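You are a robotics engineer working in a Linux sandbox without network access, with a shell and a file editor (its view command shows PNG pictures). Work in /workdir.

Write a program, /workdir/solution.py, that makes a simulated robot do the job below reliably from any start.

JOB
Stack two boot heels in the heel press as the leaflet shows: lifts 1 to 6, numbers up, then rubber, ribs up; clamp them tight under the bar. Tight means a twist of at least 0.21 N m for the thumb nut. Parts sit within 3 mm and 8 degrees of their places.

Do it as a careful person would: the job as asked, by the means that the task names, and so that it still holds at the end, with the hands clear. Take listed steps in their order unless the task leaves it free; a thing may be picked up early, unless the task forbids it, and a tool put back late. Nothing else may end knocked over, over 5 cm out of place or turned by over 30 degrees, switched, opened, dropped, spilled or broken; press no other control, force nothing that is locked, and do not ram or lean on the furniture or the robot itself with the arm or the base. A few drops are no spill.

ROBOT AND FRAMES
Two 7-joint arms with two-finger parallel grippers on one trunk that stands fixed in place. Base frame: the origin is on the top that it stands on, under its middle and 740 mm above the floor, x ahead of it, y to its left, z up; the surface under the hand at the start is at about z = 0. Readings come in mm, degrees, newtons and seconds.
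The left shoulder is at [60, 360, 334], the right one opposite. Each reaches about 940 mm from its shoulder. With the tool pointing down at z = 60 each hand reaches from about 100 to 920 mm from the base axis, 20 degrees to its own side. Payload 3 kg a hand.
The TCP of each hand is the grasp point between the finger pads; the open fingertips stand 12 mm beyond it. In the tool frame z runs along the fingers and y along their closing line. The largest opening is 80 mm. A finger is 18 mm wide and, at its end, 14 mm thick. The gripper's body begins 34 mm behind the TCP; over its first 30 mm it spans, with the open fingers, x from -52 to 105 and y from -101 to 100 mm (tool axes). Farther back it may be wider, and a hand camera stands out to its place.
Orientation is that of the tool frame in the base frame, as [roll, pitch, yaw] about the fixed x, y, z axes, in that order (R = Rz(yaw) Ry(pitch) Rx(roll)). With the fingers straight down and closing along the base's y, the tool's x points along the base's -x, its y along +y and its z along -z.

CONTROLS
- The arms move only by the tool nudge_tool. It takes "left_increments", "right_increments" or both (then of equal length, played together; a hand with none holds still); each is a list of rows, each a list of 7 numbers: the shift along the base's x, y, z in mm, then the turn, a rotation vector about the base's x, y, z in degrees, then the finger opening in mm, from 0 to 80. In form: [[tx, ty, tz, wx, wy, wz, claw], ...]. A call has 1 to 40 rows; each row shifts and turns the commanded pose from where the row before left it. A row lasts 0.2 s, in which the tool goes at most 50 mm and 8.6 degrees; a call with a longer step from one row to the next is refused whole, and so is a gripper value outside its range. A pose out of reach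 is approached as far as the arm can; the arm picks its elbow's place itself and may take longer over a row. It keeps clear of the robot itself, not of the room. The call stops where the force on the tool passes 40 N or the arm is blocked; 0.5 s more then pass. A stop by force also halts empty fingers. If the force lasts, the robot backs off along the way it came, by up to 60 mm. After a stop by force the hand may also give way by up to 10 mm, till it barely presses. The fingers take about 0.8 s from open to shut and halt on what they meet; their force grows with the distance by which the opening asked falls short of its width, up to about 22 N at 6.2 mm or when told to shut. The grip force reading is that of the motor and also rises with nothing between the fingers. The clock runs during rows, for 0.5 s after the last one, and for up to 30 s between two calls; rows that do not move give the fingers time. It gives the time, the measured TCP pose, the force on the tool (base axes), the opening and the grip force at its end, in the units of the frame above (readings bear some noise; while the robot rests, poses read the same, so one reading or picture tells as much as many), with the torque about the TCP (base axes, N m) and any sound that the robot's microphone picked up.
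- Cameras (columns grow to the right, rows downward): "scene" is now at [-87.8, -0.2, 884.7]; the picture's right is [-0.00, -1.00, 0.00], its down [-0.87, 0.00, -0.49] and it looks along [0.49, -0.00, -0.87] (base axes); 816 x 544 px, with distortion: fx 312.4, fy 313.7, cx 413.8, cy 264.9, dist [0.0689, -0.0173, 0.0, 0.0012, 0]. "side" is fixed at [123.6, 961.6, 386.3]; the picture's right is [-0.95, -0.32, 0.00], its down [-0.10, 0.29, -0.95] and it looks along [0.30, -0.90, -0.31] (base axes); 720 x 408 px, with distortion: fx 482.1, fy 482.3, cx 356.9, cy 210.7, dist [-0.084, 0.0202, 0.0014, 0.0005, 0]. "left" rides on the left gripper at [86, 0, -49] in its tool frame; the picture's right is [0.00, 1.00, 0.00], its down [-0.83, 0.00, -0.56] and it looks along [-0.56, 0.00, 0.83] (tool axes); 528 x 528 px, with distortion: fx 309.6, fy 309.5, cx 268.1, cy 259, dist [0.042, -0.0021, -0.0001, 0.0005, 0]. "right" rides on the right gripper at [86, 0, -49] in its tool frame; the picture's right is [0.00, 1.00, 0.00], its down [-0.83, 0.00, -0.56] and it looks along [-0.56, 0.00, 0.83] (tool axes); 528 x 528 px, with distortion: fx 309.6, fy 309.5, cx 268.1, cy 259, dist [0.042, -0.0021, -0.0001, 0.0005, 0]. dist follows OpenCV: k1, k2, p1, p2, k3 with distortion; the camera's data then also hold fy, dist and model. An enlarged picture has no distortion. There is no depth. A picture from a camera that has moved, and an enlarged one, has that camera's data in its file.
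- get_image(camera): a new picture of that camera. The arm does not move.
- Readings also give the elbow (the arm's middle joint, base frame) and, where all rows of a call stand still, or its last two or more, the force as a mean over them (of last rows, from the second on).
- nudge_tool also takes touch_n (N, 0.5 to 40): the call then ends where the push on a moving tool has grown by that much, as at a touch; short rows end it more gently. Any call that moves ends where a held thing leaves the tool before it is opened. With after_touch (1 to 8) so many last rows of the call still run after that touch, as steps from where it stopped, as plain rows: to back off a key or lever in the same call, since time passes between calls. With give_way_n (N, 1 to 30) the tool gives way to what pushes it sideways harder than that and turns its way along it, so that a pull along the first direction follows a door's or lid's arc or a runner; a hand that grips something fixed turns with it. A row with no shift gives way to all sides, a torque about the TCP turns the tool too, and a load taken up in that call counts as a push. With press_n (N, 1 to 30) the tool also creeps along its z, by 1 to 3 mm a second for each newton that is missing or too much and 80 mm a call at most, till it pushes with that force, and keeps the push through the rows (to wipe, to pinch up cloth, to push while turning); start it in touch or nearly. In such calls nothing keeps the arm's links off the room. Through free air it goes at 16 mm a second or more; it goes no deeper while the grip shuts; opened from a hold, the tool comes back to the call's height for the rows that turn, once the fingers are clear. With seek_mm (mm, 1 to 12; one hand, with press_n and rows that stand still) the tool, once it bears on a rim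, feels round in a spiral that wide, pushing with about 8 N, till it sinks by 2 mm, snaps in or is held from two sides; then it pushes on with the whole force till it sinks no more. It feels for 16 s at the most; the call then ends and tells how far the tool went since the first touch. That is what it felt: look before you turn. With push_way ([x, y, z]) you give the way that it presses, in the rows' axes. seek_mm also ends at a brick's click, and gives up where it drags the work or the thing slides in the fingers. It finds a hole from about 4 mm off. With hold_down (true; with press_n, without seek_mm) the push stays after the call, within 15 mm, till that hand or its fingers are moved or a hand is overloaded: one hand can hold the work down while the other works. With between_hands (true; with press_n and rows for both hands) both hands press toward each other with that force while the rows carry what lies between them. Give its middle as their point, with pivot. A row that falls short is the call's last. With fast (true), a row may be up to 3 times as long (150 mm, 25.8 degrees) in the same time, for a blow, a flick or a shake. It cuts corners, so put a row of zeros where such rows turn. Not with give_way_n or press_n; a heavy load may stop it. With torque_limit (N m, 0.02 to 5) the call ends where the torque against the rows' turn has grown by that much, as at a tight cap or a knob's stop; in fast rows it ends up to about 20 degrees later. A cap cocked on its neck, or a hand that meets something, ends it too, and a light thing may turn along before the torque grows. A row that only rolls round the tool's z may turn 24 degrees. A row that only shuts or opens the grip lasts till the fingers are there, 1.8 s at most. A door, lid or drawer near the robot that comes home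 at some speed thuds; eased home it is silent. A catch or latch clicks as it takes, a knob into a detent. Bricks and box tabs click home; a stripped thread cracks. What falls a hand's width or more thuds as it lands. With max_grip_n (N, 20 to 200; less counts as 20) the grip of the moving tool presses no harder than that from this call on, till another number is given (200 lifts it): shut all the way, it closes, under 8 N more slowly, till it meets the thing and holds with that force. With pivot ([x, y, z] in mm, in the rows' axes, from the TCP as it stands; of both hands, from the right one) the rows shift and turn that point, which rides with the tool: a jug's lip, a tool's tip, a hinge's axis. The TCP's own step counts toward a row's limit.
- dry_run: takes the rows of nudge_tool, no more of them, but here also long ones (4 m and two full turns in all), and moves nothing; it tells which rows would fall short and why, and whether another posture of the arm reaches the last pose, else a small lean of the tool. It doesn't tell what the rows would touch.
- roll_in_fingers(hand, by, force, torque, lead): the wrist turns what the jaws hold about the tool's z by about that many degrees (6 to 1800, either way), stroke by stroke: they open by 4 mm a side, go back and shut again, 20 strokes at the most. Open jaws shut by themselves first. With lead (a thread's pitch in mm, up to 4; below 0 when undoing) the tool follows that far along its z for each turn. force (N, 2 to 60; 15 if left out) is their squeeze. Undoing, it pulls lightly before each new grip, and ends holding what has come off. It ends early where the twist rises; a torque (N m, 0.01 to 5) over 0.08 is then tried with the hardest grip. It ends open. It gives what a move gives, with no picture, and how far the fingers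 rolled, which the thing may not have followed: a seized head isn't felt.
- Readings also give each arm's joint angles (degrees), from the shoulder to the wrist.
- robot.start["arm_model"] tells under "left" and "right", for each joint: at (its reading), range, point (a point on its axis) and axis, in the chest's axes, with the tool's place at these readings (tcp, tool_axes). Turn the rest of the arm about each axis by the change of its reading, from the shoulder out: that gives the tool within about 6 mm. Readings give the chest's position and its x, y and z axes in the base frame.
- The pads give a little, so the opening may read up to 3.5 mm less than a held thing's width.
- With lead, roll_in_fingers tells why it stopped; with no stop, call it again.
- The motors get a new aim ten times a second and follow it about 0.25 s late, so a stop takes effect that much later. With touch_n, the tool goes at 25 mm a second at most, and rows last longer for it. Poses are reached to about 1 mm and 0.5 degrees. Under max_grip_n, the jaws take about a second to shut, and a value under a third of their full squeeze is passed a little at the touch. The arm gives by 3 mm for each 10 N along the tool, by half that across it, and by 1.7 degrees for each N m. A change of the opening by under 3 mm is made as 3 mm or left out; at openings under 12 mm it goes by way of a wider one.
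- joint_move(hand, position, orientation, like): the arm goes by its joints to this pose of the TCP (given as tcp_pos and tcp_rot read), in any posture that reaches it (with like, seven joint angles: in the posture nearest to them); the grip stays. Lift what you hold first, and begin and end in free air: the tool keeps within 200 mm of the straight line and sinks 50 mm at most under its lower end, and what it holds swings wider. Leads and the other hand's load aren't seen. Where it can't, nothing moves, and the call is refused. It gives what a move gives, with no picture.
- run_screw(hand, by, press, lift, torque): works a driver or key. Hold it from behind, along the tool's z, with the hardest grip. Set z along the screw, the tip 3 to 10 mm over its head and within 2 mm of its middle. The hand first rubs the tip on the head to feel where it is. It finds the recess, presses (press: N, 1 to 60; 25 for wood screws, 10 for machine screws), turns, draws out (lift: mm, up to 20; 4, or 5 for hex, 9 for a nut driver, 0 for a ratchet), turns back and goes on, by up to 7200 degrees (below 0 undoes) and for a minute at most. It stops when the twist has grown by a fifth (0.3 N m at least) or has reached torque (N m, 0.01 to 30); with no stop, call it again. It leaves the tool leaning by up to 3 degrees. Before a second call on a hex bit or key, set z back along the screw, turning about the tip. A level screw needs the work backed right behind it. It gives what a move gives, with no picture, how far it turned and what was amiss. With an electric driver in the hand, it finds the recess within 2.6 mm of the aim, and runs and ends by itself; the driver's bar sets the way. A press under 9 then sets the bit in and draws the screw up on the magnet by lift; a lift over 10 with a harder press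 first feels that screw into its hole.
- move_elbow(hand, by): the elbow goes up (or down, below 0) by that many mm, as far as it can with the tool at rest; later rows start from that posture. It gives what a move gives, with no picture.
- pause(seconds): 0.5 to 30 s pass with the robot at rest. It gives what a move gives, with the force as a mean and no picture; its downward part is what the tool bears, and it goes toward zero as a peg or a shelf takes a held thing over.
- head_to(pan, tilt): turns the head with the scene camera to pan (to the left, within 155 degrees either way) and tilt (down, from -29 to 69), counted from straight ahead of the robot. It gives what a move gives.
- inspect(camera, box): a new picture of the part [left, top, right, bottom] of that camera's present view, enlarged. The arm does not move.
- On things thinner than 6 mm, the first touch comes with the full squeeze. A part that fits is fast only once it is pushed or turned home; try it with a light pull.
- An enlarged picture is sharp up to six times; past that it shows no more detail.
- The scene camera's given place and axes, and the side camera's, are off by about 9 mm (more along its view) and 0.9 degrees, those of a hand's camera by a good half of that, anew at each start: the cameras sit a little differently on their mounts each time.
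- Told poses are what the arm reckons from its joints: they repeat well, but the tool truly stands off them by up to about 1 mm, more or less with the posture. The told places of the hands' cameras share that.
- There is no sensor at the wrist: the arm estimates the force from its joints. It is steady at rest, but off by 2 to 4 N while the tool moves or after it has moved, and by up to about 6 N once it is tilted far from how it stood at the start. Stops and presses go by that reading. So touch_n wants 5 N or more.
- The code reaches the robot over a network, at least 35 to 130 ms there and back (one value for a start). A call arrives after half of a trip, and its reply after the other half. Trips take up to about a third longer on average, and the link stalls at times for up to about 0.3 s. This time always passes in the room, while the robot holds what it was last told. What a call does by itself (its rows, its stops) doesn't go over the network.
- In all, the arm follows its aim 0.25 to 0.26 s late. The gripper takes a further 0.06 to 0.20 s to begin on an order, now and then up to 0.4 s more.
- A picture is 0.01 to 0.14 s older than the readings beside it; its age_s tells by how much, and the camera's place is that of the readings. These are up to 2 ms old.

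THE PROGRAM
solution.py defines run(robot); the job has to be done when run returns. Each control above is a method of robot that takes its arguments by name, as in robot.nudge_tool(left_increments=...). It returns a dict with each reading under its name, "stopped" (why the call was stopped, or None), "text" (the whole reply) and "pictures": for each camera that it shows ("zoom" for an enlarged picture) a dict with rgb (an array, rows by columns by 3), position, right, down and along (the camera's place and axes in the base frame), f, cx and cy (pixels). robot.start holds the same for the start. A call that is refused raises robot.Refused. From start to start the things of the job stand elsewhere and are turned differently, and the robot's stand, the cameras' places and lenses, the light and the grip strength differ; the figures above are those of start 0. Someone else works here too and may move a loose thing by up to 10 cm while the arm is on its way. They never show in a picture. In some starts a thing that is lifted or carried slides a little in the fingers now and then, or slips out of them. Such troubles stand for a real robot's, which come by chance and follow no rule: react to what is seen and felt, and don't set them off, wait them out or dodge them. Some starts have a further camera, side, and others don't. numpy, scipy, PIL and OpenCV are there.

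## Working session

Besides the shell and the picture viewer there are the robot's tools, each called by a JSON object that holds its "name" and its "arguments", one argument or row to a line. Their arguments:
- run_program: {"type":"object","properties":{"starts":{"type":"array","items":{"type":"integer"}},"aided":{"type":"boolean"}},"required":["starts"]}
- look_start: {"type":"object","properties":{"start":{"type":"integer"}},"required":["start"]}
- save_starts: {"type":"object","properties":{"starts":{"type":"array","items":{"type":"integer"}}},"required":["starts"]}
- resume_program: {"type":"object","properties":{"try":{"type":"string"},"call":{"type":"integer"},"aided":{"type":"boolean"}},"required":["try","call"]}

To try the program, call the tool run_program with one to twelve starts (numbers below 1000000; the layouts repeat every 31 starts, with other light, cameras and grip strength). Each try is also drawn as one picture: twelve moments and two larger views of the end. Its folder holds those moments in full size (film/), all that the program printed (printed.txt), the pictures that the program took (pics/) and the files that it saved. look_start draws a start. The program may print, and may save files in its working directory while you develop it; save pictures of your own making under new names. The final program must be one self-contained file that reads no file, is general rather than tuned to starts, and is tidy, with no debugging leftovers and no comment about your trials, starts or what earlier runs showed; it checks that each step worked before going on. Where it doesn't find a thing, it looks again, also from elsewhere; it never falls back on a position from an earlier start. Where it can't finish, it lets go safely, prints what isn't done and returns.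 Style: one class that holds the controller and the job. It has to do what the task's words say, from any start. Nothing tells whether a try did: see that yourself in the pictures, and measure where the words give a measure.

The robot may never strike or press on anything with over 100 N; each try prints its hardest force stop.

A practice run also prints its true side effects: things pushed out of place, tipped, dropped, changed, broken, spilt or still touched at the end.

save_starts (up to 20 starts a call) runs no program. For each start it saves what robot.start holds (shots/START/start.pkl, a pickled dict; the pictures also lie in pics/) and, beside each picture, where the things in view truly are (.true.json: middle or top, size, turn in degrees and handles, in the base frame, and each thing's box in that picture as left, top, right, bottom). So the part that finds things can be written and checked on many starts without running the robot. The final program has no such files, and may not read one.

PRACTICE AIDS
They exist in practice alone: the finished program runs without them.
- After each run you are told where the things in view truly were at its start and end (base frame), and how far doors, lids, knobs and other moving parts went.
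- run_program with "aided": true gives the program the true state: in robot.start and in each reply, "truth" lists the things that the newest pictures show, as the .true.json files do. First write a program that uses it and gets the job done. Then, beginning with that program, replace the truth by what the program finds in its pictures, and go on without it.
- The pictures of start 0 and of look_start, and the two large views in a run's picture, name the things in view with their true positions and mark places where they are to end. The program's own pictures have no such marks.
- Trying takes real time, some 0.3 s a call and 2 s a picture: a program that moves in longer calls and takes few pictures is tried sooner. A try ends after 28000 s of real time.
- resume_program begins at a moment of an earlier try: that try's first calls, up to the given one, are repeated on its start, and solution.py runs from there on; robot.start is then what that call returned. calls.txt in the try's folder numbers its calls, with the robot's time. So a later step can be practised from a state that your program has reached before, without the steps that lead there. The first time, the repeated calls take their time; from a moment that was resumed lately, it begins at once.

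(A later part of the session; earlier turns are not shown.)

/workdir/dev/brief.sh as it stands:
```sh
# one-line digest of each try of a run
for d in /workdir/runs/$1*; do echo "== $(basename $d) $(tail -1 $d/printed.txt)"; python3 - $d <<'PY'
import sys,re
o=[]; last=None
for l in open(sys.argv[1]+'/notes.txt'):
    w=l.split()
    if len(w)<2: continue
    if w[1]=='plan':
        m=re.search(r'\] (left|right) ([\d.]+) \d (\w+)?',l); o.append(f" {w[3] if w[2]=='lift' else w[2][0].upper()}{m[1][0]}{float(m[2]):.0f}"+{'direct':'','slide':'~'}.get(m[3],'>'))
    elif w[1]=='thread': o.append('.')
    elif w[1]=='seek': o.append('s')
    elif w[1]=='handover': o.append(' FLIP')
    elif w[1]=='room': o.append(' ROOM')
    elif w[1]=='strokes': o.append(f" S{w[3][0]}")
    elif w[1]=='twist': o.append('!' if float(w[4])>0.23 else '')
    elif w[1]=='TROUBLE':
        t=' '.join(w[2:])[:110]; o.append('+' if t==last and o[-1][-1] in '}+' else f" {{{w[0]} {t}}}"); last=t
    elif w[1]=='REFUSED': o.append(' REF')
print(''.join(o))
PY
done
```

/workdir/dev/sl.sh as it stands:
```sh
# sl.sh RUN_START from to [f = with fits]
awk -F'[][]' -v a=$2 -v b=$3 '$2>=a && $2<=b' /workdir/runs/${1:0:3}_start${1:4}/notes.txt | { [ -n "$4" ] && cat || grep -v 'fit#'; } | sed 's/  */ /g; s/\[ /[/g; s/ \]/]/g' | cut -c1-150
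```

```bash
cd /workdir/dev; cat src/z_dev.py e14.py; bash brief.sh 035; ls /workdir/runs | tail
```

```text
# ============================================================================ development only
import resource, pickle, time, traceback, base64, os
np.set_printoptions(precision=2, suppress=True, linewidth=200)
LOG, NOTES, COUNT = [], [], [0]
def say(*a):
    with open("notes.txt", "a") as f: f.write(f"[{COUNT[0]}] " + " ".join(f"{x:.2f}" if isinstance(x, float) else str(x) for x in a) + "\n")
def ASIDE(attempt): return 0
def checkpoint(job):
    state = {k: v for k, v in job.__dict__.items() if k not in ("robot", "now", "prepare")}
    state["now"] = {k: v for k, v in job.now.items() if k not in ("pictures", "text", "truth")}
    pickle.dump((COUNT[0], state), open(f"state_{len(job.placed):02d}.pkl", "wb"))
    say("checkpoint", len(job.placed))
_fit = fit
def fit(shot, kind, guess, spread, blockers=(), reach=3.0):
    f = _fit(shot, kind, guess, spread, blockers, reach)
    d = inv(guess) @ f.frame
    LOG[shot.index]["fits"].append(dict(kind=kind, guess=guess, spread=spread, frame=f.frame, seen=f.seen, match=f.match, holes=f.holes, blockers=blockers))
    say(f"  fit#{shot.index} {kind} at", f.frame[:3, 3].round(1), "d", np.r_[d[:3, 3], turn_of(d)].round(1), f"seen {f.seen:.2f} match {f.match:.2f} holes {f.holes:.2f}")
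    return f
_look = HeelPressJob.look
def look(self, camera, centre=None, radius=None):
    shot = _look(self, camera, centre, radius); shot.index = len(LOG)
    LOG.append(dict(call=COUNT[0], cam=camera, eye=shot.eye, focal=shot.focal, centre=shot.centre, spheres=shot.spheres, fits=[],
                    png=len(LOG), state={k: v for k, v in self.now.items() if k not in ("pictures", "text", "truth")}))
    os.makedirs("shots", exist_ok=True); cv2.imwrite(f"shots/{shot.index}.png", shot.image.astype(np.uint8)); pickle.dump(LOG, open("log.pkl", "wb"))
    return shot
HeelPressJob.look = look
class Spy:
    def __init__(self, robot):
        self.robot, self.start, self.Refused = robot, robot.start, robot.Refused
    def __getattr__(self, name):
        def go(**k):
            COUNT[0] += 1
            try:
                r = getattr(self.robot, name)(**k)
            except self.Refused as e:
                say("  REFUSED", name, np.round(k.get("like", 0)), str(e)[:200]); raise
            if name not in ("inspect", "dry_run", "get_image"):
                h = k.get("hand") or ("left" if "left_increments" in k else "right")
                extra = np.round(np.subtract(r[h + "_joint angles"], k["like"])) if "like" in k else ""
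                say("   ", name[:5], h[0], f"t{r['time']:.0f}", np.round(r[h + "_tcp_pos"], 1), "q", np.round(r[h + "_joint angles"]).astype(int), extra, "F", np.round(r[h + "_contact_force"], 1), "w", r[h + "_gripper_width"], r["stopped"] or "",
                    *[f"{x}: {r[x]}" for x in r if "sound" in x or "heard" in x])
            return r
        return go
def run(robot):
    t = time.time()
    try:
        if RESUME:
            job = HeelPressJob.__new__(HeelPressJob)
            COUNT[0], state = pickle.loads(base64.b64decode(RESUME)); job.__dict__.update(state)
            job.robot = Spy(robot); job.now.update(robot.start)
        else:
            job = HeelPressJob(Spy(robot))
        (EXPERIMENT or HeelPressJob.run)(job)
        print("placed", len(job.placed))
    except Exception:
        print(traceback.format_exc()[-900:])
    finally:
        pickle.dump(LOG, open("log.pkl", "wb"))
        print("calls", COUNT[0], "pictures", len(LOG), "real", round(time.time() - t), "cpu", round(time.process_time()), "MB", resource.getrusage(resource.RUSAGE_SELF).ru_maxrss >> 10)
EXPERIMENT = None
def ASIDE(attempt): return np.array([1.6,1.3]) if attempt==0 else 0
def EXPERIMENT(job):
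    global face_down
    job.persist(job.prepare)
    for seat in job.seats[:2]+job.seats[-2:]:
        checkpoint(job); job.persist(job.fill, seat)
    real=face_down
    face_down=lambda s,f: real(s,f) or True
    for i in (12,12,10,10):
        checkpoint(job)
        try: job.fill(job.seats[i])
        except RuntimeError as t:
            say("TROUBLE",t); job.recover()
    face_down=real
    th=[t for t in job.loose if t.kind=='rubber'][-1]
    job.withdraw()
== 035_start12 calls 395 pictures 163 real 738 cpu 241 MB 1196
 1r4.s. 1l10~ 1l10~ 1l10~ 1l10~ 1l10~ 1l10~ 1l10~ 1l10~ 1l10~ 1l10~ 1l10~ 1l10~ 1l10~ 1l10~
== 035_start15 calls 260 pictures 65 real 418 cpu 58 MB 351
 1r4.s. 1r9~ 1l7. Nl1. Nr1.s. Rr2 FLIP Rr3 FLIP {[188] the left hand did not get there (out of reach)} 6r1> FLIP 6r3 FLIP
== 035_start17 calls 192 pictures 68 real 481 cpu 199 MB 431
 1l0> 1r2. 1l11. Nr1.s. Nr3. {[154] neither hand can bring the rubber to the press}+ {[179] neither hand can bring the lift 6 to the press}+
== 035_start44 calls 556 pictures 190 real 980 cpu 261 MB 1149
 1r4. 1r9~ 1r2 {[89] the lift 1 slipped out of the fingers} 1l6 {[109] the lift 1 is no longer where it lay} 1r7 {[130] the lift 1 is no longer where it lay} 1l11 {[149] the lift 1 is no longer where it lay} 1r12 {[199] the lift 1 is no longer where it lay} 1r6> {[220] the lift 1 is no longer where it lay} 1l16 {[239] the lift 1 is no longer where it lay} 1r8> {[260] the lift 1 is no longer where it lay} 1r17 {[310] the lift 1 is no longer where it lay} 1r11> {[331] the lift 1 is no longer where it lay} 1l9~ 1l6. {[375] the lift 1 or the press has shifted} 1r7. Nr0.s. Nr0.s. Rr2 FLIP Rl4 FLIP 6r2 FLIP 6l5 FLIP
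034_start35
034_start39
034_start43
034_start44
034_start45
034_start5
035_start12
035_start15
035_start17
035_start44
```

```bash
cd /workdir/dev; sed -n 276,295p src/b_job.py; for s in 12 15 17 44; do echo == $s; grep -E "face|seek|handover" /workdir/runs/035_start$s/notes.txt | cut -c1-260 | head -30; done
```

```text
        if thing.kind == "bar":
            return scattered(places, start[:3, 3] + (60, -200, 0), 70)
        trials = start[:3, 3] + circle(0, 0, 40, 20)
        return scattered(places, 3 * trials[gaps(boxes, trials[:, None], 0).argmax()] - 2 * start[:3, 3], 25)

    def hand_passes(self, slide):
        """Whether the hand stays clear of the press's posts and the arms' bases all along a slide."""
        tools = np.linspace(slide.pick.low, slide.put.low, 12)
        return self.hand_gap(tools, slide.grip.width + ROOM, self.posts() + ARM_BASES).min() > 0

    def plan(self, thing, seat):
        """The transfer of a thing to its seat or, where two are much easier than one, to a free place."""
        source, target = self.access(thing, thing.frame), self.access_to_seat(thing, seat)
        best = self.transfer(thing.kind, source, target)
        least, free = best.cost - 7, [] if thing.kind == "bar" else self.free_places(thing)
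        relays = [(place, "carry", 3) for place in free]
        relays += [(place, "slide", 3 if thing.kind == "bar" else 14) for place in self.slides(thing)]
        relays += [(place @ pose(turn=turn * UP), "carry", 22) for turn in (90, 180, 270) for place in free]
        for place, use, good_enough in relays:
            if least > good_enough:
== 12
[52] face lift 1 23.436943
[69] seek time: 131.6
[78] face lift 1 23.003246
[103] face lift 1 22.810755
[128] face lift 1 23.07288
[153] face lift 1 22.820185
[178] face lift 1 22.848536
[203] face lift 1 22.864416
[228] face lift 1 22.641476
[253] face lift 1 22.941147
[278] face lift 1 22.427816
[303] face lift 1 22.749224
[328] face lift 1 23.003654
[338] face lift 1 22.7264
[363] face lift 1 22.940382
[388] face lift 1 22.966648
== 15
[48] face lift 1 22.21968
[65] seek time: 117.4
[72] face lift 1 21.708815
[84] face lift 1 21.734169
[141] seek time: 247.9
[148] face rubber 6.993182
[151] handover 4.16 [ 114.  -65.  -62.  156.   57.  -14. -140.] [ 16. -12.  -6. 141.  76.  89. -68.] [ 359.99 -156.2 ]
[175] face rubber 0.5202403
[178] handover 4.15 [ 114.  -65.  -62.  156.   57.  -14. -140.] [ 16. -12.  -6. 141.  76.  89. -68.] [ 359.99 -156.2 ]
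[211] face lift 6 32.184875
[214] handover 4.29 [ 28. -12.  -5. 148.  99.  80. -46.] [ 84. -60. -55. 159.  30.  23. -86.] [ 359.99 -215.83]
[238] face lift 6 1.1934007
[241] handover 4.11 [ 114.  -64.  -61.  156.   57.  -13. -140.] [ 15. -12.  -5. 141.  77.  89. -68.] [ 359.99 -215.83]
== 17
[56] face lift 1 25.254211
[72] face lift 1 24.050457
[92] face lift 1 22.649832
[131] seek time: 238.4
== 44
[52] face lift 1 23.02054
[71] face lift 1 20.324873
[85] face lift 1 22.1146
[350] face lift 1 20.562511
[360] face lift 1 21.059673
[399] face lift 1 21.964586
[434] seek time: 844.3
[458] seek time: 874.9
[465] face rubber 4.080564
[468] handover 4.08 [ 17.  -4.   2. 144.  98.  97. -22.] [ 10. -22.   2. 146.  77.  80. -91.] [ 310.01 -209.79]
[487] face rubber 0.3840639
[490] handover 4.31 [ 35. -12. -12. 148.  98.  79. -46.] [ 80. -55. -51. 158.  42.  27. -94.] [ 410.   -209.79]
[511] face lift 6 27.646183
[514] handover 4.16 [  6.  -4.  13. 144.  98.  97. -22.] [  9. -22.   3. 146.  78.  80. -91.] [ 310.01 -209.79]
[533] face lift 6 0.8802833
[536] handover 4.36 [ 22. -12.   1. 148.  99.  81. -46.] [ 84. -60. -55. 159.  30.  23. -86.] [ 360.   -159.78]
```

```bash
cd /workdir/dev; bash sl.sh 035_44 55 112 f; cat show2.py
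```

```text
[55] nudge r t112 [448. -213.4 16.2] q [25 25 -2 139 -19 34 -18] F [-0.3 0.6 1.6] w 60.80 
[56] nudge r t115 [470.2 -176.6 135.7] q [25 11 2 134 -13 53 -21] F [-0.3 0. -0.6] w 60.80 
[57] joint r t117 [245.6 58. 134.9] q [66 13 2 131 -6 55 -10] [-2. -0. 2. 0. -0. -0. 0.] F [-0.3 -1.2 -0.3] w 60.80 
[58] nudge r t118 [245.9 57.7 134.6] q [66 13 2 131 -6 55 -10] F [-0.4 -1.3 -0.3] w 60.80 
[59] fit#21 lift 1 at [246. 57.5 118.3] d [-0.1 0.5 -0.1 0. 0. 0.] seen 1.00 match 0.94 holes 0.92
[59] fit#21 press at [247. 99.9 0.5] d [0.3 0.3 0.5 0. -0. 0.1] seen 0.42 match 0.98 holes 0.00
[60] nudge r t119 [246.1 58.2 87.7] q [66 19 2 131 -7 49 -9] F [-0.1 -0.5 -0.4] w 60.80 
[61] fit#22 lift 1 at [246.2 57.8 71.6] d [0.2 0. 0.2 0. 0.2 -0.] seen 1.00 match 0.93 holes 0.92
[61] fit#22 press at [246.8 99.8 0.7] d [0.2 -0.1 0.3 0. 0. -0.1] seen 0.43 match 0.95 holes 0.00
[62] nudge r t121 [246.9 56. 81.7] q [66 20 2 132 -7 48 -9] F [-0.3 0. 0.1] w 60.80 
[63] nudge r t126 [246.2 57.2 40.2] q [66 26 2 130 -8 44 -8] F [-1.7 2. 1.8] w 60.80 
[64] fit#23 lift 1 at [246.3 56.9 24.4] d [-0.3 -0.1 0.2 -0. -0. -0.1] seen 0.78 match 0.77 holes 0.00
[64] thread [-0.81 -1.01 9.42] 0.77 9.00
[65] nudge r t127 [246.6 56.4 39.2] q [66 26 2 130 -8 44 -8] F [-0.2 -0.4 1.3] w 68.80 
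[66] nudge r t130 [247.1 56.6 134.8] q [64 13 3 131 -7 55 -10] F [0.3 -0.4 -1.9] w 68.80 
[67] fit#24 press at [246.9 99.8 0.8] d [-0. 0.1 0.1 0. -0. 0.] seen 0.75 match 0.97 holes 0.00
[67] fit#24 lift 1 at [246.4 57.3 14.] d [0.2 0.2 -0.7 0.1 -0. -0.1] seen 1.00 match 0.93 holes 0.81
[67] seated lift 1 [0.19 0.16 -0.74] [0.11 -0. -0.08] 0.93 0.81
[67] checkpoint 1
[67] plan lift 1 -1 [182.03 395.15] right 9.03 0 slide [259. 407.] [-39. 39. 84.] [0. 19.]
[68] joint r t133 [373.8 195.5 147.5] q [50 37 9 91 10 69 39] [-0. 0. 0. -0. -0. 0. 0.] F [-1.7 -0.2 0.6] w 68.80 
[69] joint r t135 [318.1 328.4 134.1] q [41 55 26 76 33 62 66] [-0. -0. 0. 0. -0. -0. 0.] F [-3.5 -1.1 0.7] w 68.80 
[70] nudge r t137 [247.1 363.4 67.4] q [48 62 27 74 33 54 66] F [-2.7 0.2 1.6] w 6.20 
[71] fit#25 lift 1 at [183.5 395.4 0.1] d [-0.9 -0.8 0.1 0. -0. 2.3] seen 1.00 match 0.96 holes 1.00
[71] face lift 1 20.324873
[72] nudge r t138 [222.5 377.1 42.8] q [51 66 27 71 33 52 66] F [-3.3 0.2 -0.1] w 6.20 
[73] nudge r t141 [200.3 387.2 22.6] q [53 70 27 68 33 50 67] F [-2.9 -0.9 1.7] w 6.20 
[74] nudge r t143 [200.7 387.3 22.] q [53 70 27 68 33 50 66] F [-3.5 -0.3 7.1] w 6.20 
[75] nudge r t147 [259.1 408.9 21.8] q [56 82 25 42 29 64 72] F [-5.1 -1.7 7.8] w 6.50 
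[76] nudge r t148 [260.3 408. 26.1] q [56 81 25 43 29 64 72] F [-4.2 0.4 -0.3] w 6.20 
[77] nudge r t152 [375.8 350.4 135.3] q [44 68 24 50 28 75 71] F [-3.9 1.1 0.5] w 6.20 
[78] fit#26 lift 1 at [313.9 390.4 -0.] d [-3.2 0.4 -0. 0. -0. 0.6] seen 1.00 match 0.39 holes 0.00
[78] fit#26 lift 3 at [309.6 388.9 -0.] d [-0.9 -1.1 -0. 0. 0. 0.8] seen 1.00 match 0.52 holes 0.85
[78] fit#26 lift 5 at [307.1 389.4 -0.] d [-0.1 0.8 -0. 0. -0. 0.7] seen 1.00 match 0.72 holes 1.00
[78] fit#26 lift 1 at [223.1 409. -0.] d [1. -0.8 -0. 0. -0. -3.4] seen 1.00 match 0.94 holes 1.00
[78] fit#26 lift 3 at [226.4 408.4 0.] d [-2. 5.9 0. 0. 0. -1.5] seen 1.00 match 0.43 holes 0.04
[78] fit#26 lift 5 at [232.2 408.9 0.] d [-0. -2.5 0. -0. -0. -1.9] seen 1.00 match 0.28 holes 0.27
[78] plan lift 1 -1 [223.15 408.98] right 2.26 2 direct [258. 141.] [-24. 24. 88.] [0. -0.]
[79] joint r t156 [506.1 -118.4 309.8] q [19 -4 4 126 18 62 29] [-5. -0. 5. 0. 0. 0. -0.] F [-1.6 0.7 -0.5] w 6.20 
[80] joint r t160 [297.5 -778.1 339.7] q [-75 -12 15 130 -1 62 -19] [5. 0. -5. -0. -1. 0. 1.] F [0.4 -0.2 -0.8] w 6.20 
[81] joint l t163 [310.9 767. 281.2] q [7 -11 -68 130 1 62 -21] [-3. 1. 2. 0. 1. -0. -1.] F [0.8 1.2 2.4] w 80.00 
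[82] joint r t167 [577.9 -137.8 412.1] q [-9 -6 31 115 6 61 19] [-2. -0. 2. -0. 0. 0. 0.] F [0.1 -1.6 -0.3] w 6.20 
[83] joint r t169 [283.6 380.3 133.5] q [58 56 15 66 20 59 81] [-0. -0. 1. 0. -0. -0. 0.] F [-2.3 -1.7 1.2] w 6.20 
[84] nudge r t171 [246.7 397.7 61.3] q [61 64 16 62 20 54 82] F [-3.2 0. 1.6] w 64.80 
[85] fit#27 lift 1 at [222.8 409.3 0.2] d [-0.1 -0.5 0.2 -0. 0. -0.2] seen 1.00 match 0.90 holes 0.92
[85] face lift 1 22.1146
[86] nudge r t172 [233. 404.7 35.7] q [63 68 16 59 20 53 82] F [-1.5 -0.4 0.9] w 64.80 
[87] nudge r t175 [222.6 409.2 16.8] q [64 71 16 56 20 52 82] F [-2. -0.6 1.1] w 64.80 
[88] nudge r t176 [222.7 409.3 16.9] q [64 71 16 56 20 52 82] F [-2.1 -0.5 1.2] w 56.40 
[89] nudge r t178 [254.2 394.5 76.6] q [60 62 16 63 20 55 82] F [-2.3 -0.5 -0.4] w 0.00 stopped in row 6 (right hand): the held thing left the tool; t
[89] TROUBLE the lift 1 slipped out of the fingers
[90] nudge r t179 [254. 394.3 76.9] q [60 62 16 64 20 55 82] F [-1.6 -0.2 0.2] w 6.00 
[91] nudge r t181 [254. 394.3 134.7] q [60 56 16 66 20 58 84] F [-1.9 -0.2 0.3] w 6.00 
[92] joint r t184 [267.2 119. 215.8] q [60 20 3 107 8 82 15] [-2. -0. 2. 0. -0. -0. 0.] F [-0.5 1.8 -0.3] w 6.00 
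[93] nudge r t185 [267.1 118.8 215.4] q [60 20 3 107 8 82 15] F [-0.6 1.8 -0.2] w 80.00 
[94] fit#28 press at [247.4 100.2 0.4] d [0.5 0.4 -0.4 0. 0. -0.] seen 0.75 match 0.96 holes 0.00
[95] joint r t189 [579.2 -264.8 314.9] q [-5 -5 15 129 4 51 -4] [3. 0. -3. -0. -0. 0. -0.] F [-0.4 0.7 -0.4] w 80.00 
[96] joint r t192 [298.5 -778. 340.2] q [-76 -12 16 130 -1 62 -19] [4. 0. -4. 0. -1. -0. 1.] F [-0.7 0. -0.2] w 80.00 
[97] fit#29 rubber at [361.2 -400.7 0.] d [1.6 -2.6 0. 0. -0. -0.8] seen 0.96 match 0.44 holes 0.38
[97] fit#29 rubber at [318. -207.8 -0.] d [-0. 0. -0. -0. 0. -0.8] seen 1.00 match 0.99 holes 0.81
[97] fit#29 lift 1 at [244.9 -163.9 -0.] d [0. 0.9 -0. -0. -0. 2.5] seen 1.00 match 0.55 holes 0.23
[97] fit#29 lift 3 at [241.9 -162. -0.] d [0.2 -0. -0. -0. -0. 2.7] seen 1.00 match 0.99 holes 1.00
[97] fit#29 lift 5 at [239.2 -158.5 -0.] d [-5.4 0.7 -0. 0. -0. 2.6] seen 1.00 match 0.44 holes 0.00
[97] fit#29 lift 2 at [322.4 -85.4 -0.] d [-0.3 0.5 -0. -0. 0. 3.9] seen 1.00 match 0.56 holes 1.00
[97] fit#29 lift 4 at [319.5 -85.8 -0.] d [-0.1 -0.5 -0. -0. 0. 3.6] seen 1.00 match 0.99 holes 1.00
[97] fit#29 lift 6 at [316. -84.1 0.] d [-1.6 0.5 0. -0. 0. -4.] seen 1.00 match 0.46 holes 0.00
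[97] fit#29 lift 2 at [142.9 -75.5 -0.] d [-0.6 -0.9 -0. -0. 0. 2.7] seen 1.00 match 0.99 holes 1.00
[97] fit#29 lift 4 at [139.2 -74.1 -0.] d [-3.7 0.4 -0. -0. 0. 3.1] seen 1.00 match 0.48 holes 0.00
[97] fit#29 lift 6 at [135.6 -73. -0.] d [-5.4 -0.8 -0. -0. 0. 2.9] seen 1.00 match 0.47 holes 0.15
[97] fit#29 rubber at [-15.8 34. -0.] d [-0.2 -0.2 -0. -0. 0. -2.4] seen 1.00 match 0.37 holes 0.15
[98] fit#30 lift 2 at [400.5 -84.9 -0.] d [1.1 0.5 -0. -0. 0. -1.6] seen 1.00 match 0.41 holes 0.96
[98] fit#30 lift 4 at [397.5 -86.9 -0.] d [1.1 -0.6 -0. -0. -0. -1.5] seen 1.00 match 0.64 holes 0.46
[98] fit#30 lift 6 at [394.5 -85.4 -0.] d [-0.4 0.5 -0. -0. 0. -1.8] seen 1.00 match 0.98 holes 1.00
[98] fit#30 lift 2 at [322.7 -86.3 -0.] d [0.6 0.6 -0. -0. -0. 3.2] seen 1.00 match 0.50 holes 0.69
[98] fit#30 lift 4 at [319.5 -85.8 -0.] d [-0.1 -0.5 -0. -0. 0. 3.7] seen 1.00 match 0.98 holes 1.00
[98] fit#30 lift 6 at [316. -83.9 -0.] d [-3.8 0.7 -0. -0. 0. 3.9] seen 1.00 match 0.47 holes 0.00
[98] fit#30 lift 2 at [143. -75.5 -0.] d [-0.6 -0.9 -0. -0. 0. 2.5] seen 1.00 match 0.98 holes 1.00
[98] fit#30 lift 4 at [139.3 -74.2 -0.] d [-3.7 0.5 -0. -0. 0. 2.4] seen 1.00 match 0.48 holes 0.00
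[98] fit#30 lift 6 at [135.6 -72.9 -0.] d [-5.4 -0.7 -0. -0. 0. 2.5] seen 1.00 match 0.47 holes 0.15
[98] fit#30 rubber at [51. -8.7 0.] d [1. -0.9 0. -0. -0. -1.4] seen 1.00 match 0.41 holes 0.12
[98] fit#30 lift 2 at [142.2 181.1 -0.] d [-2.8 -0.5 -0. -0. 0. 3.6] seen 1.00 match 0.68 holes 0.38
[98] fit#30 lift 4 at [138.9 180.1 -0.] d [-0.1 0.9 -0. -0. -0. 2.9] seen 1.00 match 0.98 holes 1.00
[98] fit#30 lift 6 at [135.5 177.9 -0.] d [2.3 0.1 -0. -0. -0. 2.5] seen 1.00 match 0.51 holes 0.00
[98] fit#30 lift 2 at [348.9 275.3 0.] d [-1.1 1. 0. -0. -0. 1.6] seen 0.59 match 0.88 holes 1.00
[98] fit#30 lift 4 at [346.1 272.4 -0.] d [1.8 0.1 -0. 0. -0. 1.5] seen 0.63 match 0.70 holes 0.00
[98] fit#30 lift 6 at [343.3 269.8 0.] d [-1.7 -0.7 0. 0. -0. 1.5] seen 0.69 match 0.61 holes 0.12
[99] fit#31 lift 2 at [141.9 179.9 -0.] d [-1.6 -0.5 -0. -0. -0. 3.] seen 1.00 match 0.55 holes 1.00
[99] fit#31 lift 4 at [138.9 180. -0.] d [-0. 0.9 -0. -0. -0. 3.1] seen 1.00 match 0.97 holes 1.00
[99] fit#31 lift 6 at [135.5 177.9 0.] d [2.3 0.1 0. -0. -0. 2.9] seen 1.00 match 0.51 holes 0.00
[99] fit#31 lift 2 at [348.9 275.3 -0.] d [-1.1 0.9 -0. -0. -0. 1.7] seen 1.00 match 0.94 holes 1.00
[99] fit#31 lift 4 at [346.1 272.4 0.] d [1.8 0.1 0. 0. -0. 1.5] seen 1.00 match 0.44 holes 0.00
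[99] fit#31 lift 6 at [343.5 267.5 -0.] d [0.7 -0.6 -0. 0. -0. 2.] seen 1.00 match 0.36 holes 0.04
[99] fit#31 lift 1 at [301.7 390.7 0.] d [-4.1 -2. 0. 0. -0. 0.2] seen 1.00 match 0.37 holes 0.15
[99] fit#31 lift 3 at [311. 387.4 0.] d [-1.5 0.5 0. 0. 0. 0.9] seen 1.00 match 0.33 holes 0.96
[99] fit#31 lift 5 at [308. 388.6 -0.] d [-0.4 -0.2 -0. -0. -0. -0.] seen 1.00 match 0.87 holes 1.00
[99] fit#31 lift 1 at [253.5 401.4 0.] d [0.9 -0.2 0. 0. 0. -0.2] seen 0.65 match 0.83 holes 0.48
[99] fit#31 lift 3 at [251.6 393. -0.] d [0.5 2. -0. -0. -0. -6.2] seen 0.69 match 0.36 holes 0.04
[99] fit#31 lift 5 at [247.2 388.6 -0.] d [1. 1.7 -0. -0. -0. -5.6] seen 0.70 match 0.18 holes 0.15
[100] fit#32 rubber at [358.9 -401.6 0.] d [1.2 -1.8 0. -0. 0. 4.5] seen 1.00 match 0.33 holes 0.23
[100] fit#32 rubber at [318.1 -207.8 -0.] d [-0.1 0. -0. -0. 0. -0.6] seen 1.00 match 1.00 holes 0.88
[100] fit#32 lift 1 at [244.9 -163.7 -0.] d [-0.2 0.8 -0. -0. -0. 2.7] seen 1.00 match 0.49 holes 0.38
[100] fit#32 lift 3 at [241.9 -162.1 -0.] d [0.3 -0.1 -0. -0. 0. 2.9] seen 1.00 match 0.99 holes 1.00
[100] fit#32 lift 5 at [239.2 -158.6 -0.] d [-5.3 0.6 -0. 0. -0. 2.8] seen 1.00 match 0.45 holes 0.00
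[100] fit#32 lift 2 at [319.6 -86.7 0.] d [0.4 -2.5 0. 0. 0. 3.6] seen 1.00 match 0.62 holes 0.00
[100] fit#32 lift 4 at [319.5 -85.9 -0.] d [-0. -0.5 -0. -0. 0. 3.6] seen 1.00 match 0.98 holes 1.00
[100] fit#32 lift 6 at [316.1 -84.1 0.] d [-1.6 0.6 0. 0. 0. -4.1] seen 1.00 match 0.47 holes 0.00
[100] fit#32 lift 2 at [400.5 -85.4 -0.] d [-0.4 0.6 -0. -0. 0. -1.9] seen 1.00 match 0.39 holes 1.00
[100] fit#32 lift 4 at [397.4 -86.9 -0.] d [1.1 -0.6 -0. -0. -0. -1.5] seen 1.00 match 0.64 holes 0.31
[100] fit#32 lift 6 at [394.5 -85.4 -0.] d [-0.4 0.5 -0. -0. 0. -1.7] seen 1.00 match 0.98 holes 1.00
[100] fit#32 lift 1 at [464.3 11.1 -0.] d [-1.7 1.8 -0. -0. -0. 1.3] seen 1.00 match 0.26 holes 0.00
[100] fit#32 lift 3 at [464.3 8.2 -0.] d [-0.1 0.3 -0. -0. -0. 0.1] seen 1.00 match 0.55 holes 0.08
[100] fit#32 lift 5 at [466.1 10. -0.] d [0.2 0.2 -0. -0. -0. -0.8] seen 1.00 match 0.95 holes 1.00
[101] fit#33 lift 2 at [322.6 -86.1 -0.] d [0.4 0.6 -0. -0. -0. 3.2] seen 1.00 match 0.47 holes 0.73
[101] fit#33 lift 4 at [319.5 -85.9 -0.] d [0. -0.5 -0. -0. 0. 3.6] seen 1.00 match 0.98 holes 1.00
[101] fit#33 lift 6 at [316. -84.1 0.] d [-1.6 0.5 0. -0. 0. -3.9] seen 1.00 match 0.48 holes 0.00
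[101] fit#33 lift 2 at [400.6 -89.7 0.] d [3.9 0.5 0. -0. 0. -0.9] seen 1.00 match 0.46 holes 0.08
[101] fit#33 lift 4 at [397.5 -87.1 -0.] d [1.2 -0.5 -0. -0. -0. -1.4] seen 1.00 match 0.63 holes 0.27
[101] fit#33 lift 6 at [394.5 -85.5 -0.] d [-0.3 0.5 -0. 0. 0. -1.7] seen 1.00 match 0.98 holes 1.00
[101] fit#33 lift 1 at [460.2 11.5 -0.] d [-0.5 -2.2 -0. -0. -0. -5.8] seen 1.00 match 0.34 holes 0.12
[101] fit#33 lift 3 at [464.4 8.1 -0.] d [-0. 0.4 -0. -0. -0. -0.3] seen 1.00 match 0.53 holes 0.12
[101] fit#33 lift 5 at [466.1 9.9 -0.] d [0.2 0.2 -0. -0. -0. -0.7] seen 1.00 match 0.98 holes 1.00
[101] fit#33 nut at [439.4 84.6 -0.] d [-0.6 0.4 -0. 0. -0. -0.2] seen 1.00 match 0.92 holes 1.00
[101] fit#33 nut at [493.7 126.8 -0.] d [-0.3 0.7 -0. 0. -0. 0.3] seen 1.00 match 0.98 holes 1.00
[101] fit#33 rubber at [428.4 168.9 -0.] d [-0.8 0.4 -0. -0. 0. 1.1] seen 1.00 match 0.99 holes 0.88
[101] fit#33 lift 2 at [459.3 265.5 -0.] d [-1.6 0.9 -0. -0. -0. 0.8] seen 1.00 match 0.41 holes 0.54
[101] fit#33 lift 4 at [456. 264.5 0.] d [-0.3 -0.1 0. -0. 0. 1.1] seen 1.00 match 0.56 holes 0.92
[101] fit#33 lift 6 at [453.1 265.4 -0.] d [1. -0.7 -0. -0. -0. 0.5] seen 1.00 match 0.98 holes 1.00
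[101] fit#33 lift 2 at [348.9 275.3 -0.] d [-1.1 0.9 -0. -0. -0. 1.6] seen 1.00 match 0.97 holes 1.00
[101] fit#33 lift 4 at [346.1 272.4 -0.] d [1.8 0.1 -0. 0. -0. 1.2] seen 1.00 match 0.46 holes 0.00
[101] fit#33 lift 6 at [343.5 267.2 -0.] d [1. -0.5 -0. 0. -0. 1.7] seen 1.00 match 0.40 holes 0.04
[102] fit#34 rubber at [428.2 168.9 -0.] d [-0.7 0.2 -0. -0. 0. 0.9] seen 1.00 match 0.99 holes 0.92
[102] fit#34 lift 2 at [459.2 265.4 -0.] d [-1.5 0.9 -0. -0. -0. 0.6] seen 1.00 match 0.42 holes 0.38
[102] fit#34 lift 4 at [455.8 264.5 0.] d [-0.3 -0.2 0. -0. 0. 0.9] seen 1.00 match 0.46 holes 0.92
[102] fit#34 lift 6 at [453. 265.4 -0.] d [0.6 1.1 -0. -0. -0. 0.6] seen 1.00 match 0.96 holes 1.00
[102] fit#34 lift 2 at [348.8 275.2 -0.] d [-1. 0.8 -0. -0. -0. 1.7] seen 1.00 match 0.97 holes 1.00
[102] fit#34 lift 4 at [346. 272.3 -0.] d [1.9 -0.1 -0. 0. -0. 1.5] seen 1.00 match 0.45 holes 0.00
[102] fit#34 lift 6 at [343.2 269.7 0.] d [4.5 1. 0. 0. -0. 1.5] seen 1.00 match 0.43 holes 0.12
[102] fit#34 lift 1 at [314.9 388.1 0.] d [-2.1 0.1 0. 0. -0. 2.2] seen 1.00 match 0.31 holes 0.12
[102] fit#34 lift 3 at [310.8 387.4 0.] d [-1.4 0.3 0. -0. 0. 0.6] seen 1.00 match 0.44 holes 0.92
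[102] fit#34 lift 5 at [308. 388.5 -0.] d [-0.3 -0.2 -0. -0. -0. -0.] seen 1.00 match 0.85 holes 1.00
[102] fit#34 lift 1 at [253.6 401.4 0.] d [0.9 -0.1 0. 0. 0. 0.] seen 0.65 match 0.83 holes 0.57
[102] fit#34 lift 3 at [249.8 395.3 0.] d [-1. -0.6 0. -0. 0. -2.2] seen 0.67 match 0.30 holes 0.00
[102] fit#34 lift 5 at [246.6 389. -0.] d [0.9 1. -0. -0. -0. -4.5] seen 0.69 match 0.24 holes 0.04
[102] fit#34 lift 1 at [461.4 406.4 -0.] d [-0.5 1.3 -0. -0. -0. -1.7] seen 1.00 match 0.49 holes 0.12
[102] fit#34 lift 3 at [462.6 408.5 -0.] d [-0.5 0.5 -0. -0. -0. -1.9] seen 1.00 match 0.94 holes 1.00
[102] fit#34 lift 5 at [460.3 411. 0.] d [-0.9 0.1 0. 0. 0. -2.1] seen 1.00 match 0.58 holes 0.31
[104] joint l t208 [338.9 419.7 193.] q [-11 -14 2 155 -4 69 -7] [0. -0. -0. 0. -0. -0. 0.] F [-0.6 1.7 -0.3] w 80.00 
[105] nudge l t208 [339. 419.8 193.1] q [-11 -14 2 155 -4 69 -7] F [-0.7 1.7 -0.4] w 80.00 
[106] fit#36 lift 2 at [346.6 275.2 0.] d [-1. 0.7 0. 0. -0. 1.4] seen 0.78 match 0.99 holes 1.00
[106] fit#36 lift 4 at [343.6 277.8 0.] d [2.4 1.5 0. -0. 0. 2.1] seen 0.96 match 0.57 holes 0.00
[106] fit#36 lift 6 at [340.4 280. -0.] d [-5.8 0.6 -0. -0. -0. 1.8] seen 1.00 match 0.47 holes 0.19
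[106] fit#36 lift 1 at [312.2 390.2 -0.] d [-1.9 -0.5 -0. 0. -0. -2.] seen 1.00 match 0.40 holes 0.00
[106] fit#36 lift 3 at [308.6 389.5 -0.] d [-1.4 0.1 -0. 0. 0. -1.4] seen 1.00 match 0.60 holes 0.27
[106] fit#36 lift 5 at [305.6 388.7 0.] d [-0.3 -0.5 0. -0. -0. -0.2] seen 1.00 match 0.77 holes 1.00
[106] fit#36 lift 1 at [249.6 400.2 0.] d [-0.8 1.4 0. 0. -0. 2.6] seen 1.00 match 0.90 holes 1.00
[106] fit#36 lift 3 at [252.9 400.9 0.] d [-5.3 -4.3 0. -0. -0. 0.3] seen 1.00 match 0.40 holes 0.00
[106] fit#36 lift 5 at [246.6 407.4 -0.] d [-5.9 -0.4 -0. 0. -0. 2.4] seen 1.00 match 0.44 holes 0.08
[106] fit#36 lift 1 at [464.3 409.6 -0.] d [-1.5 -0. -0. 0. 0. -2.1] seen 0.74 match 0.79 holes 0.23
[106] fit#36 lift 3 at [461. 408.7 0.] d [1.7 -0.6 0. 0. 0. -2.] seen 0.81 match 1.00 holes 1.00
[106] fit#36 lift 5 at [457.2 406.4 0.] d [3.8 0.1 0. 0. 0. -2.3] seen 1.00 match 0.47 holes 0.04
[106] plan lift 1 -1 [249.58 400.22] left 6.11 0 direct [258. 141.] [-24. 24. 88.] [0. -0.]
[107] joint l t212 [309.2 368.8 132.7] q [7 -11 -2 164 -14 56 -12] [0. 0. -0. -0. -0. 0. -0.] F [0.3 1.9 1.3] w 80.00 
[108] nudge l t214 [272.3 388. 61.5] q [3 1 -4 170 -22 39 -8] F [0.5 -0.2 0.2] w 65.00 
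[109] fit#37 lift 1 at [249.1 400.5 1.2] d [-0.1 -0.5 1.2 -0. 0. -0.2] seen 1.00 match 0.55 holes 0.96
[109] TROUBLE the lift 1 is no longer where it lay
[110] nudge l t216 [310.5 368.2 134.5] q [7 -11 -2 164 -14 56 -12] F [-0.4 -0.3 -1.3] w 65.00 
[111] joint l t219 [266.9 79.9 213.5] q [52 -6 0 142 3 74 5] [-4. 0. 4. -0. 0. 0. -0.] F [1.3 0.8 0.7] w 65.00 
[112] nudge l t220 [267. 80.2 213.5] q [52 -6 0 142 4 74 5] F [1.3 0.7 0.7] w 80.00 
"""show2.py cols size RUN:idx,idx ... [plain]"""
from lib import *
cols,size=int(sys.argv[1]),int(sys.argv[2]); plain='plain' in sys.argv; ims=[]; names=[]
for a in sys.argv[3:]:
    if ':' not in a: continue
    r,ix=a.split(':'); L=load(r)
    for i in map(int,ix.split(',')):
        s=logshot(L[i]); last={}
        for f in L[i]['fits']: last[f['kind']]=f['frame']
        ims.append(draw(s,[] if plain else list(last.items()),k=1 if size<600 else 2,gain=min(2,200/np.percentile(s.image,90)))); names.append(f'{r[4:]}:{i}')
mont(ims,'/tmp/m.png',cols,size,names)
```

```bash
cd /workdir/dev; grep -n "fit#.* lift 1 at" /workdir/runs/035_start44/notes.txt | grep -E "^\S*\[(109|130|149|199|220|239|260|310|331|350|360)\]" | cut -c1-150; python3 show2.py 2 560 035_44:36,37 plain
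```

```text
311:[109]   fit#37 lift 1 at [249.1 400.5   1.2] d [-0.1 -0.5  1.2 -0.   0.  -0.2] seen 1.00 match 0.55 holes 0.96
426:[130]   fit#47 lift 1 at [250.7 400.7   1.4] d [ 1.1 -1.1  1.4  0.   0.  -1.6] seen 1.00 match 0.54 holes 0.92
539:[149]   fit#57 lift 1 at [249.1 400.3   1.1] d [ 0.1 -0.4  1.1 -0.   0.  -0.1] seen 1.00 match 0.55 holes 0.88
754:[199]   fit#75 lift 1 at [250.5 400.5   1.7] d [-0.4 -1.4  1.7  0.   0.  -0.2] seen 1.00 match 0.58 holes 0.88
869:[220]   fit#85 lift 1 at [250.3 400.7   1. ] d [-0.8  0.4  1.   0.  -0.   2.3] seen 1.00 match 0.59 holes 0.88
982:[239]   fit#95 lift 1 at [249.2 400.5   1.2] d [ 0.  -0.7  1.2  0.   0.  -0.3] seen 1.00 match 0.56 holes 0.92
1097:[260]   fit#105 lift 1 at [252.4 398.8   0.6] d [-0.  -0.6  0.6 -0.  -0.   0.1] seen 1.00 match 0.57 holes 0.19
1309:[310]   fit#123 lift 1 at [250.3 400.5   1.5] d [-0.5  0.4  1.5  0.   0.   1.3] seen 1.00 match 0.55 holes 0.88
1424:[331]   fit#133 lift 1 at [250.4 400.5   0.8] d [-0.5  0.4  0.8  0.  -0.   2.4] seen 1.00 match 0.59 holes 0.92
1537:[350]   fit#143 lift 1 at [249.2 399.6   0.8] d [ 0.8 -0.1  0.8  0.   0.  -2.5] seen 1.00 match 0.79 holes 0.73
1551:[360]   fit#145 lift 1 at [224.1 413.9   0.2] d [-0.3 -0.4  0.2 -0.   0.   0.3] seen 1.00 match 0.87 holes 0.85
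```

View /tmp/m.png

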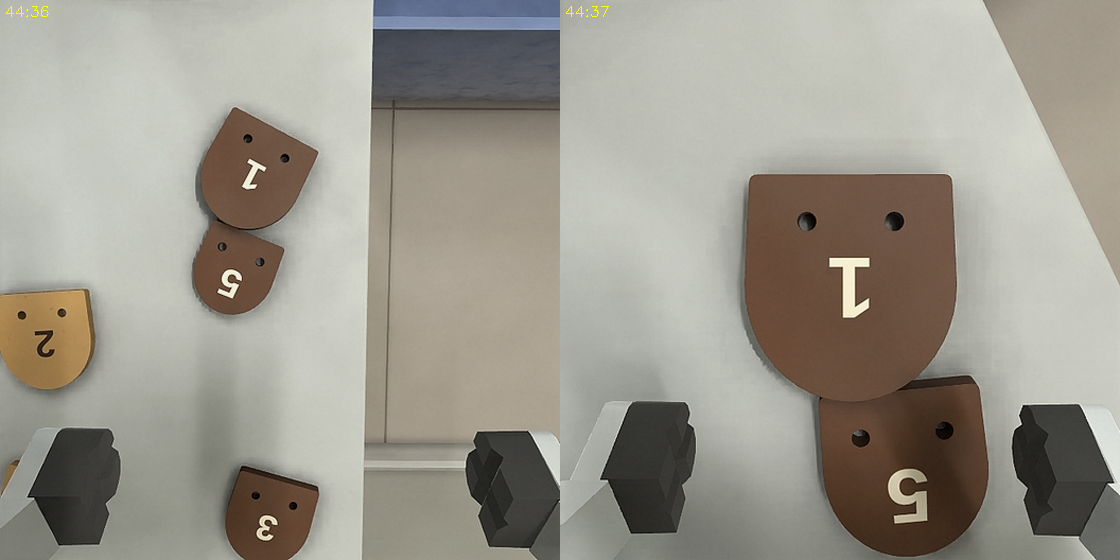

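```bash
cd /workdir/dev; bash sl.sh 035_12 75 86; python3 - <<'E'
import cv2,glob,collections
print(collections.Counter(cv2.imread(f).shape for f in glob.glob('/workdir/runs/035_start12/shots/*.png')[:40]))
E
ls /workdir/runs/035_start12/ /workdir/runs/035_start12/pics | head -30; du -sh /workdir/runs; df -h /workdir | tail -1
```

```text
[75] joint r t143 [297.4 -777.7 340.] q [-76 -12 16 130 -1 62 -20] [4. 0. -4. 0. -1. -0. 0.] F [0.5 -0.1 2.] w 68.40 
[76] joint l t145 [322.5 447.6 133.7] q [-18 8 0 144 -1 78 -1] [-1. 0. 1. 0. -0. 0. 0.] F [1.5 0.2 1.2] w 79.90 
[77] nudge l t147 [247.1 425.2 67.4] q [-18 11 -1 157 -1 61 -1] F [1.8 -2.2 0.1] w 7.60 
[78] face lift 1 23.003246
[79] nudge l t149 [219.2 416.5 42.8] q [-18 14 -1 161 -1 54 -1] F [0.7 -2.1 0.6] w 7.60 
[80] nudge l t151 [195.8 409.8 22.8] q [-18 18 -1 164 -2 48 -1] F [1.4 -1. 1.4] w 7.60 
[81] nudge l t153 [196. 410. 21.6] q [-18 18 -1 164 -2 48 0] F [0.7 -1.3 6.1] w 7.60 
[82] nudge l t157 [247. 441.4 14.7] q [-18 23 -2 153 -3 54 -2] F [-2.5 -1. 5.8] w 7.60 
[83] nudge l t158 [248.2 442. 21.6] q [-18 21 -2 154 -3 55 -2] F [0.7 0.9 0.] w 7.60 
[84] nudge l t162 [377. 480.2 134.5] q [-17 16 -2 132 -2 82 -2] F [1. 0.1 1.1] w 7.60 
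[86] joint l t165 [280.5 77.8 214.] q [46 -4 5 140 3 74 4] [-1. -0. 1. 0. 0. -0. 0.] F [1.3 0.2 1.7] w 7.60 
Counter({(542, 816, 3): 27, (528, 528, 3): 13})
/workdir/runs/035_start12/:
calls.txt
film
film.png
log.pkl
notes.txt
pics
printed.txt
shots
solution.py
state_00.pkl
state_01.pkl

/workdir/runs/035_start12/pics:
000_left.json
000_left.png
000_right.json
000_right.png
000_scene.json
000_scene.png
000_side.json
000_side.png
012_zoom.json
012_zoom.png
013_zoom.json
013_zoom.png
014_zoom.json
014_zoom.png
019_zoom.json
019_zoom.png
3.5G	/workdir/runs
/dev/vda        252G  5.1G   77G   7% /
```

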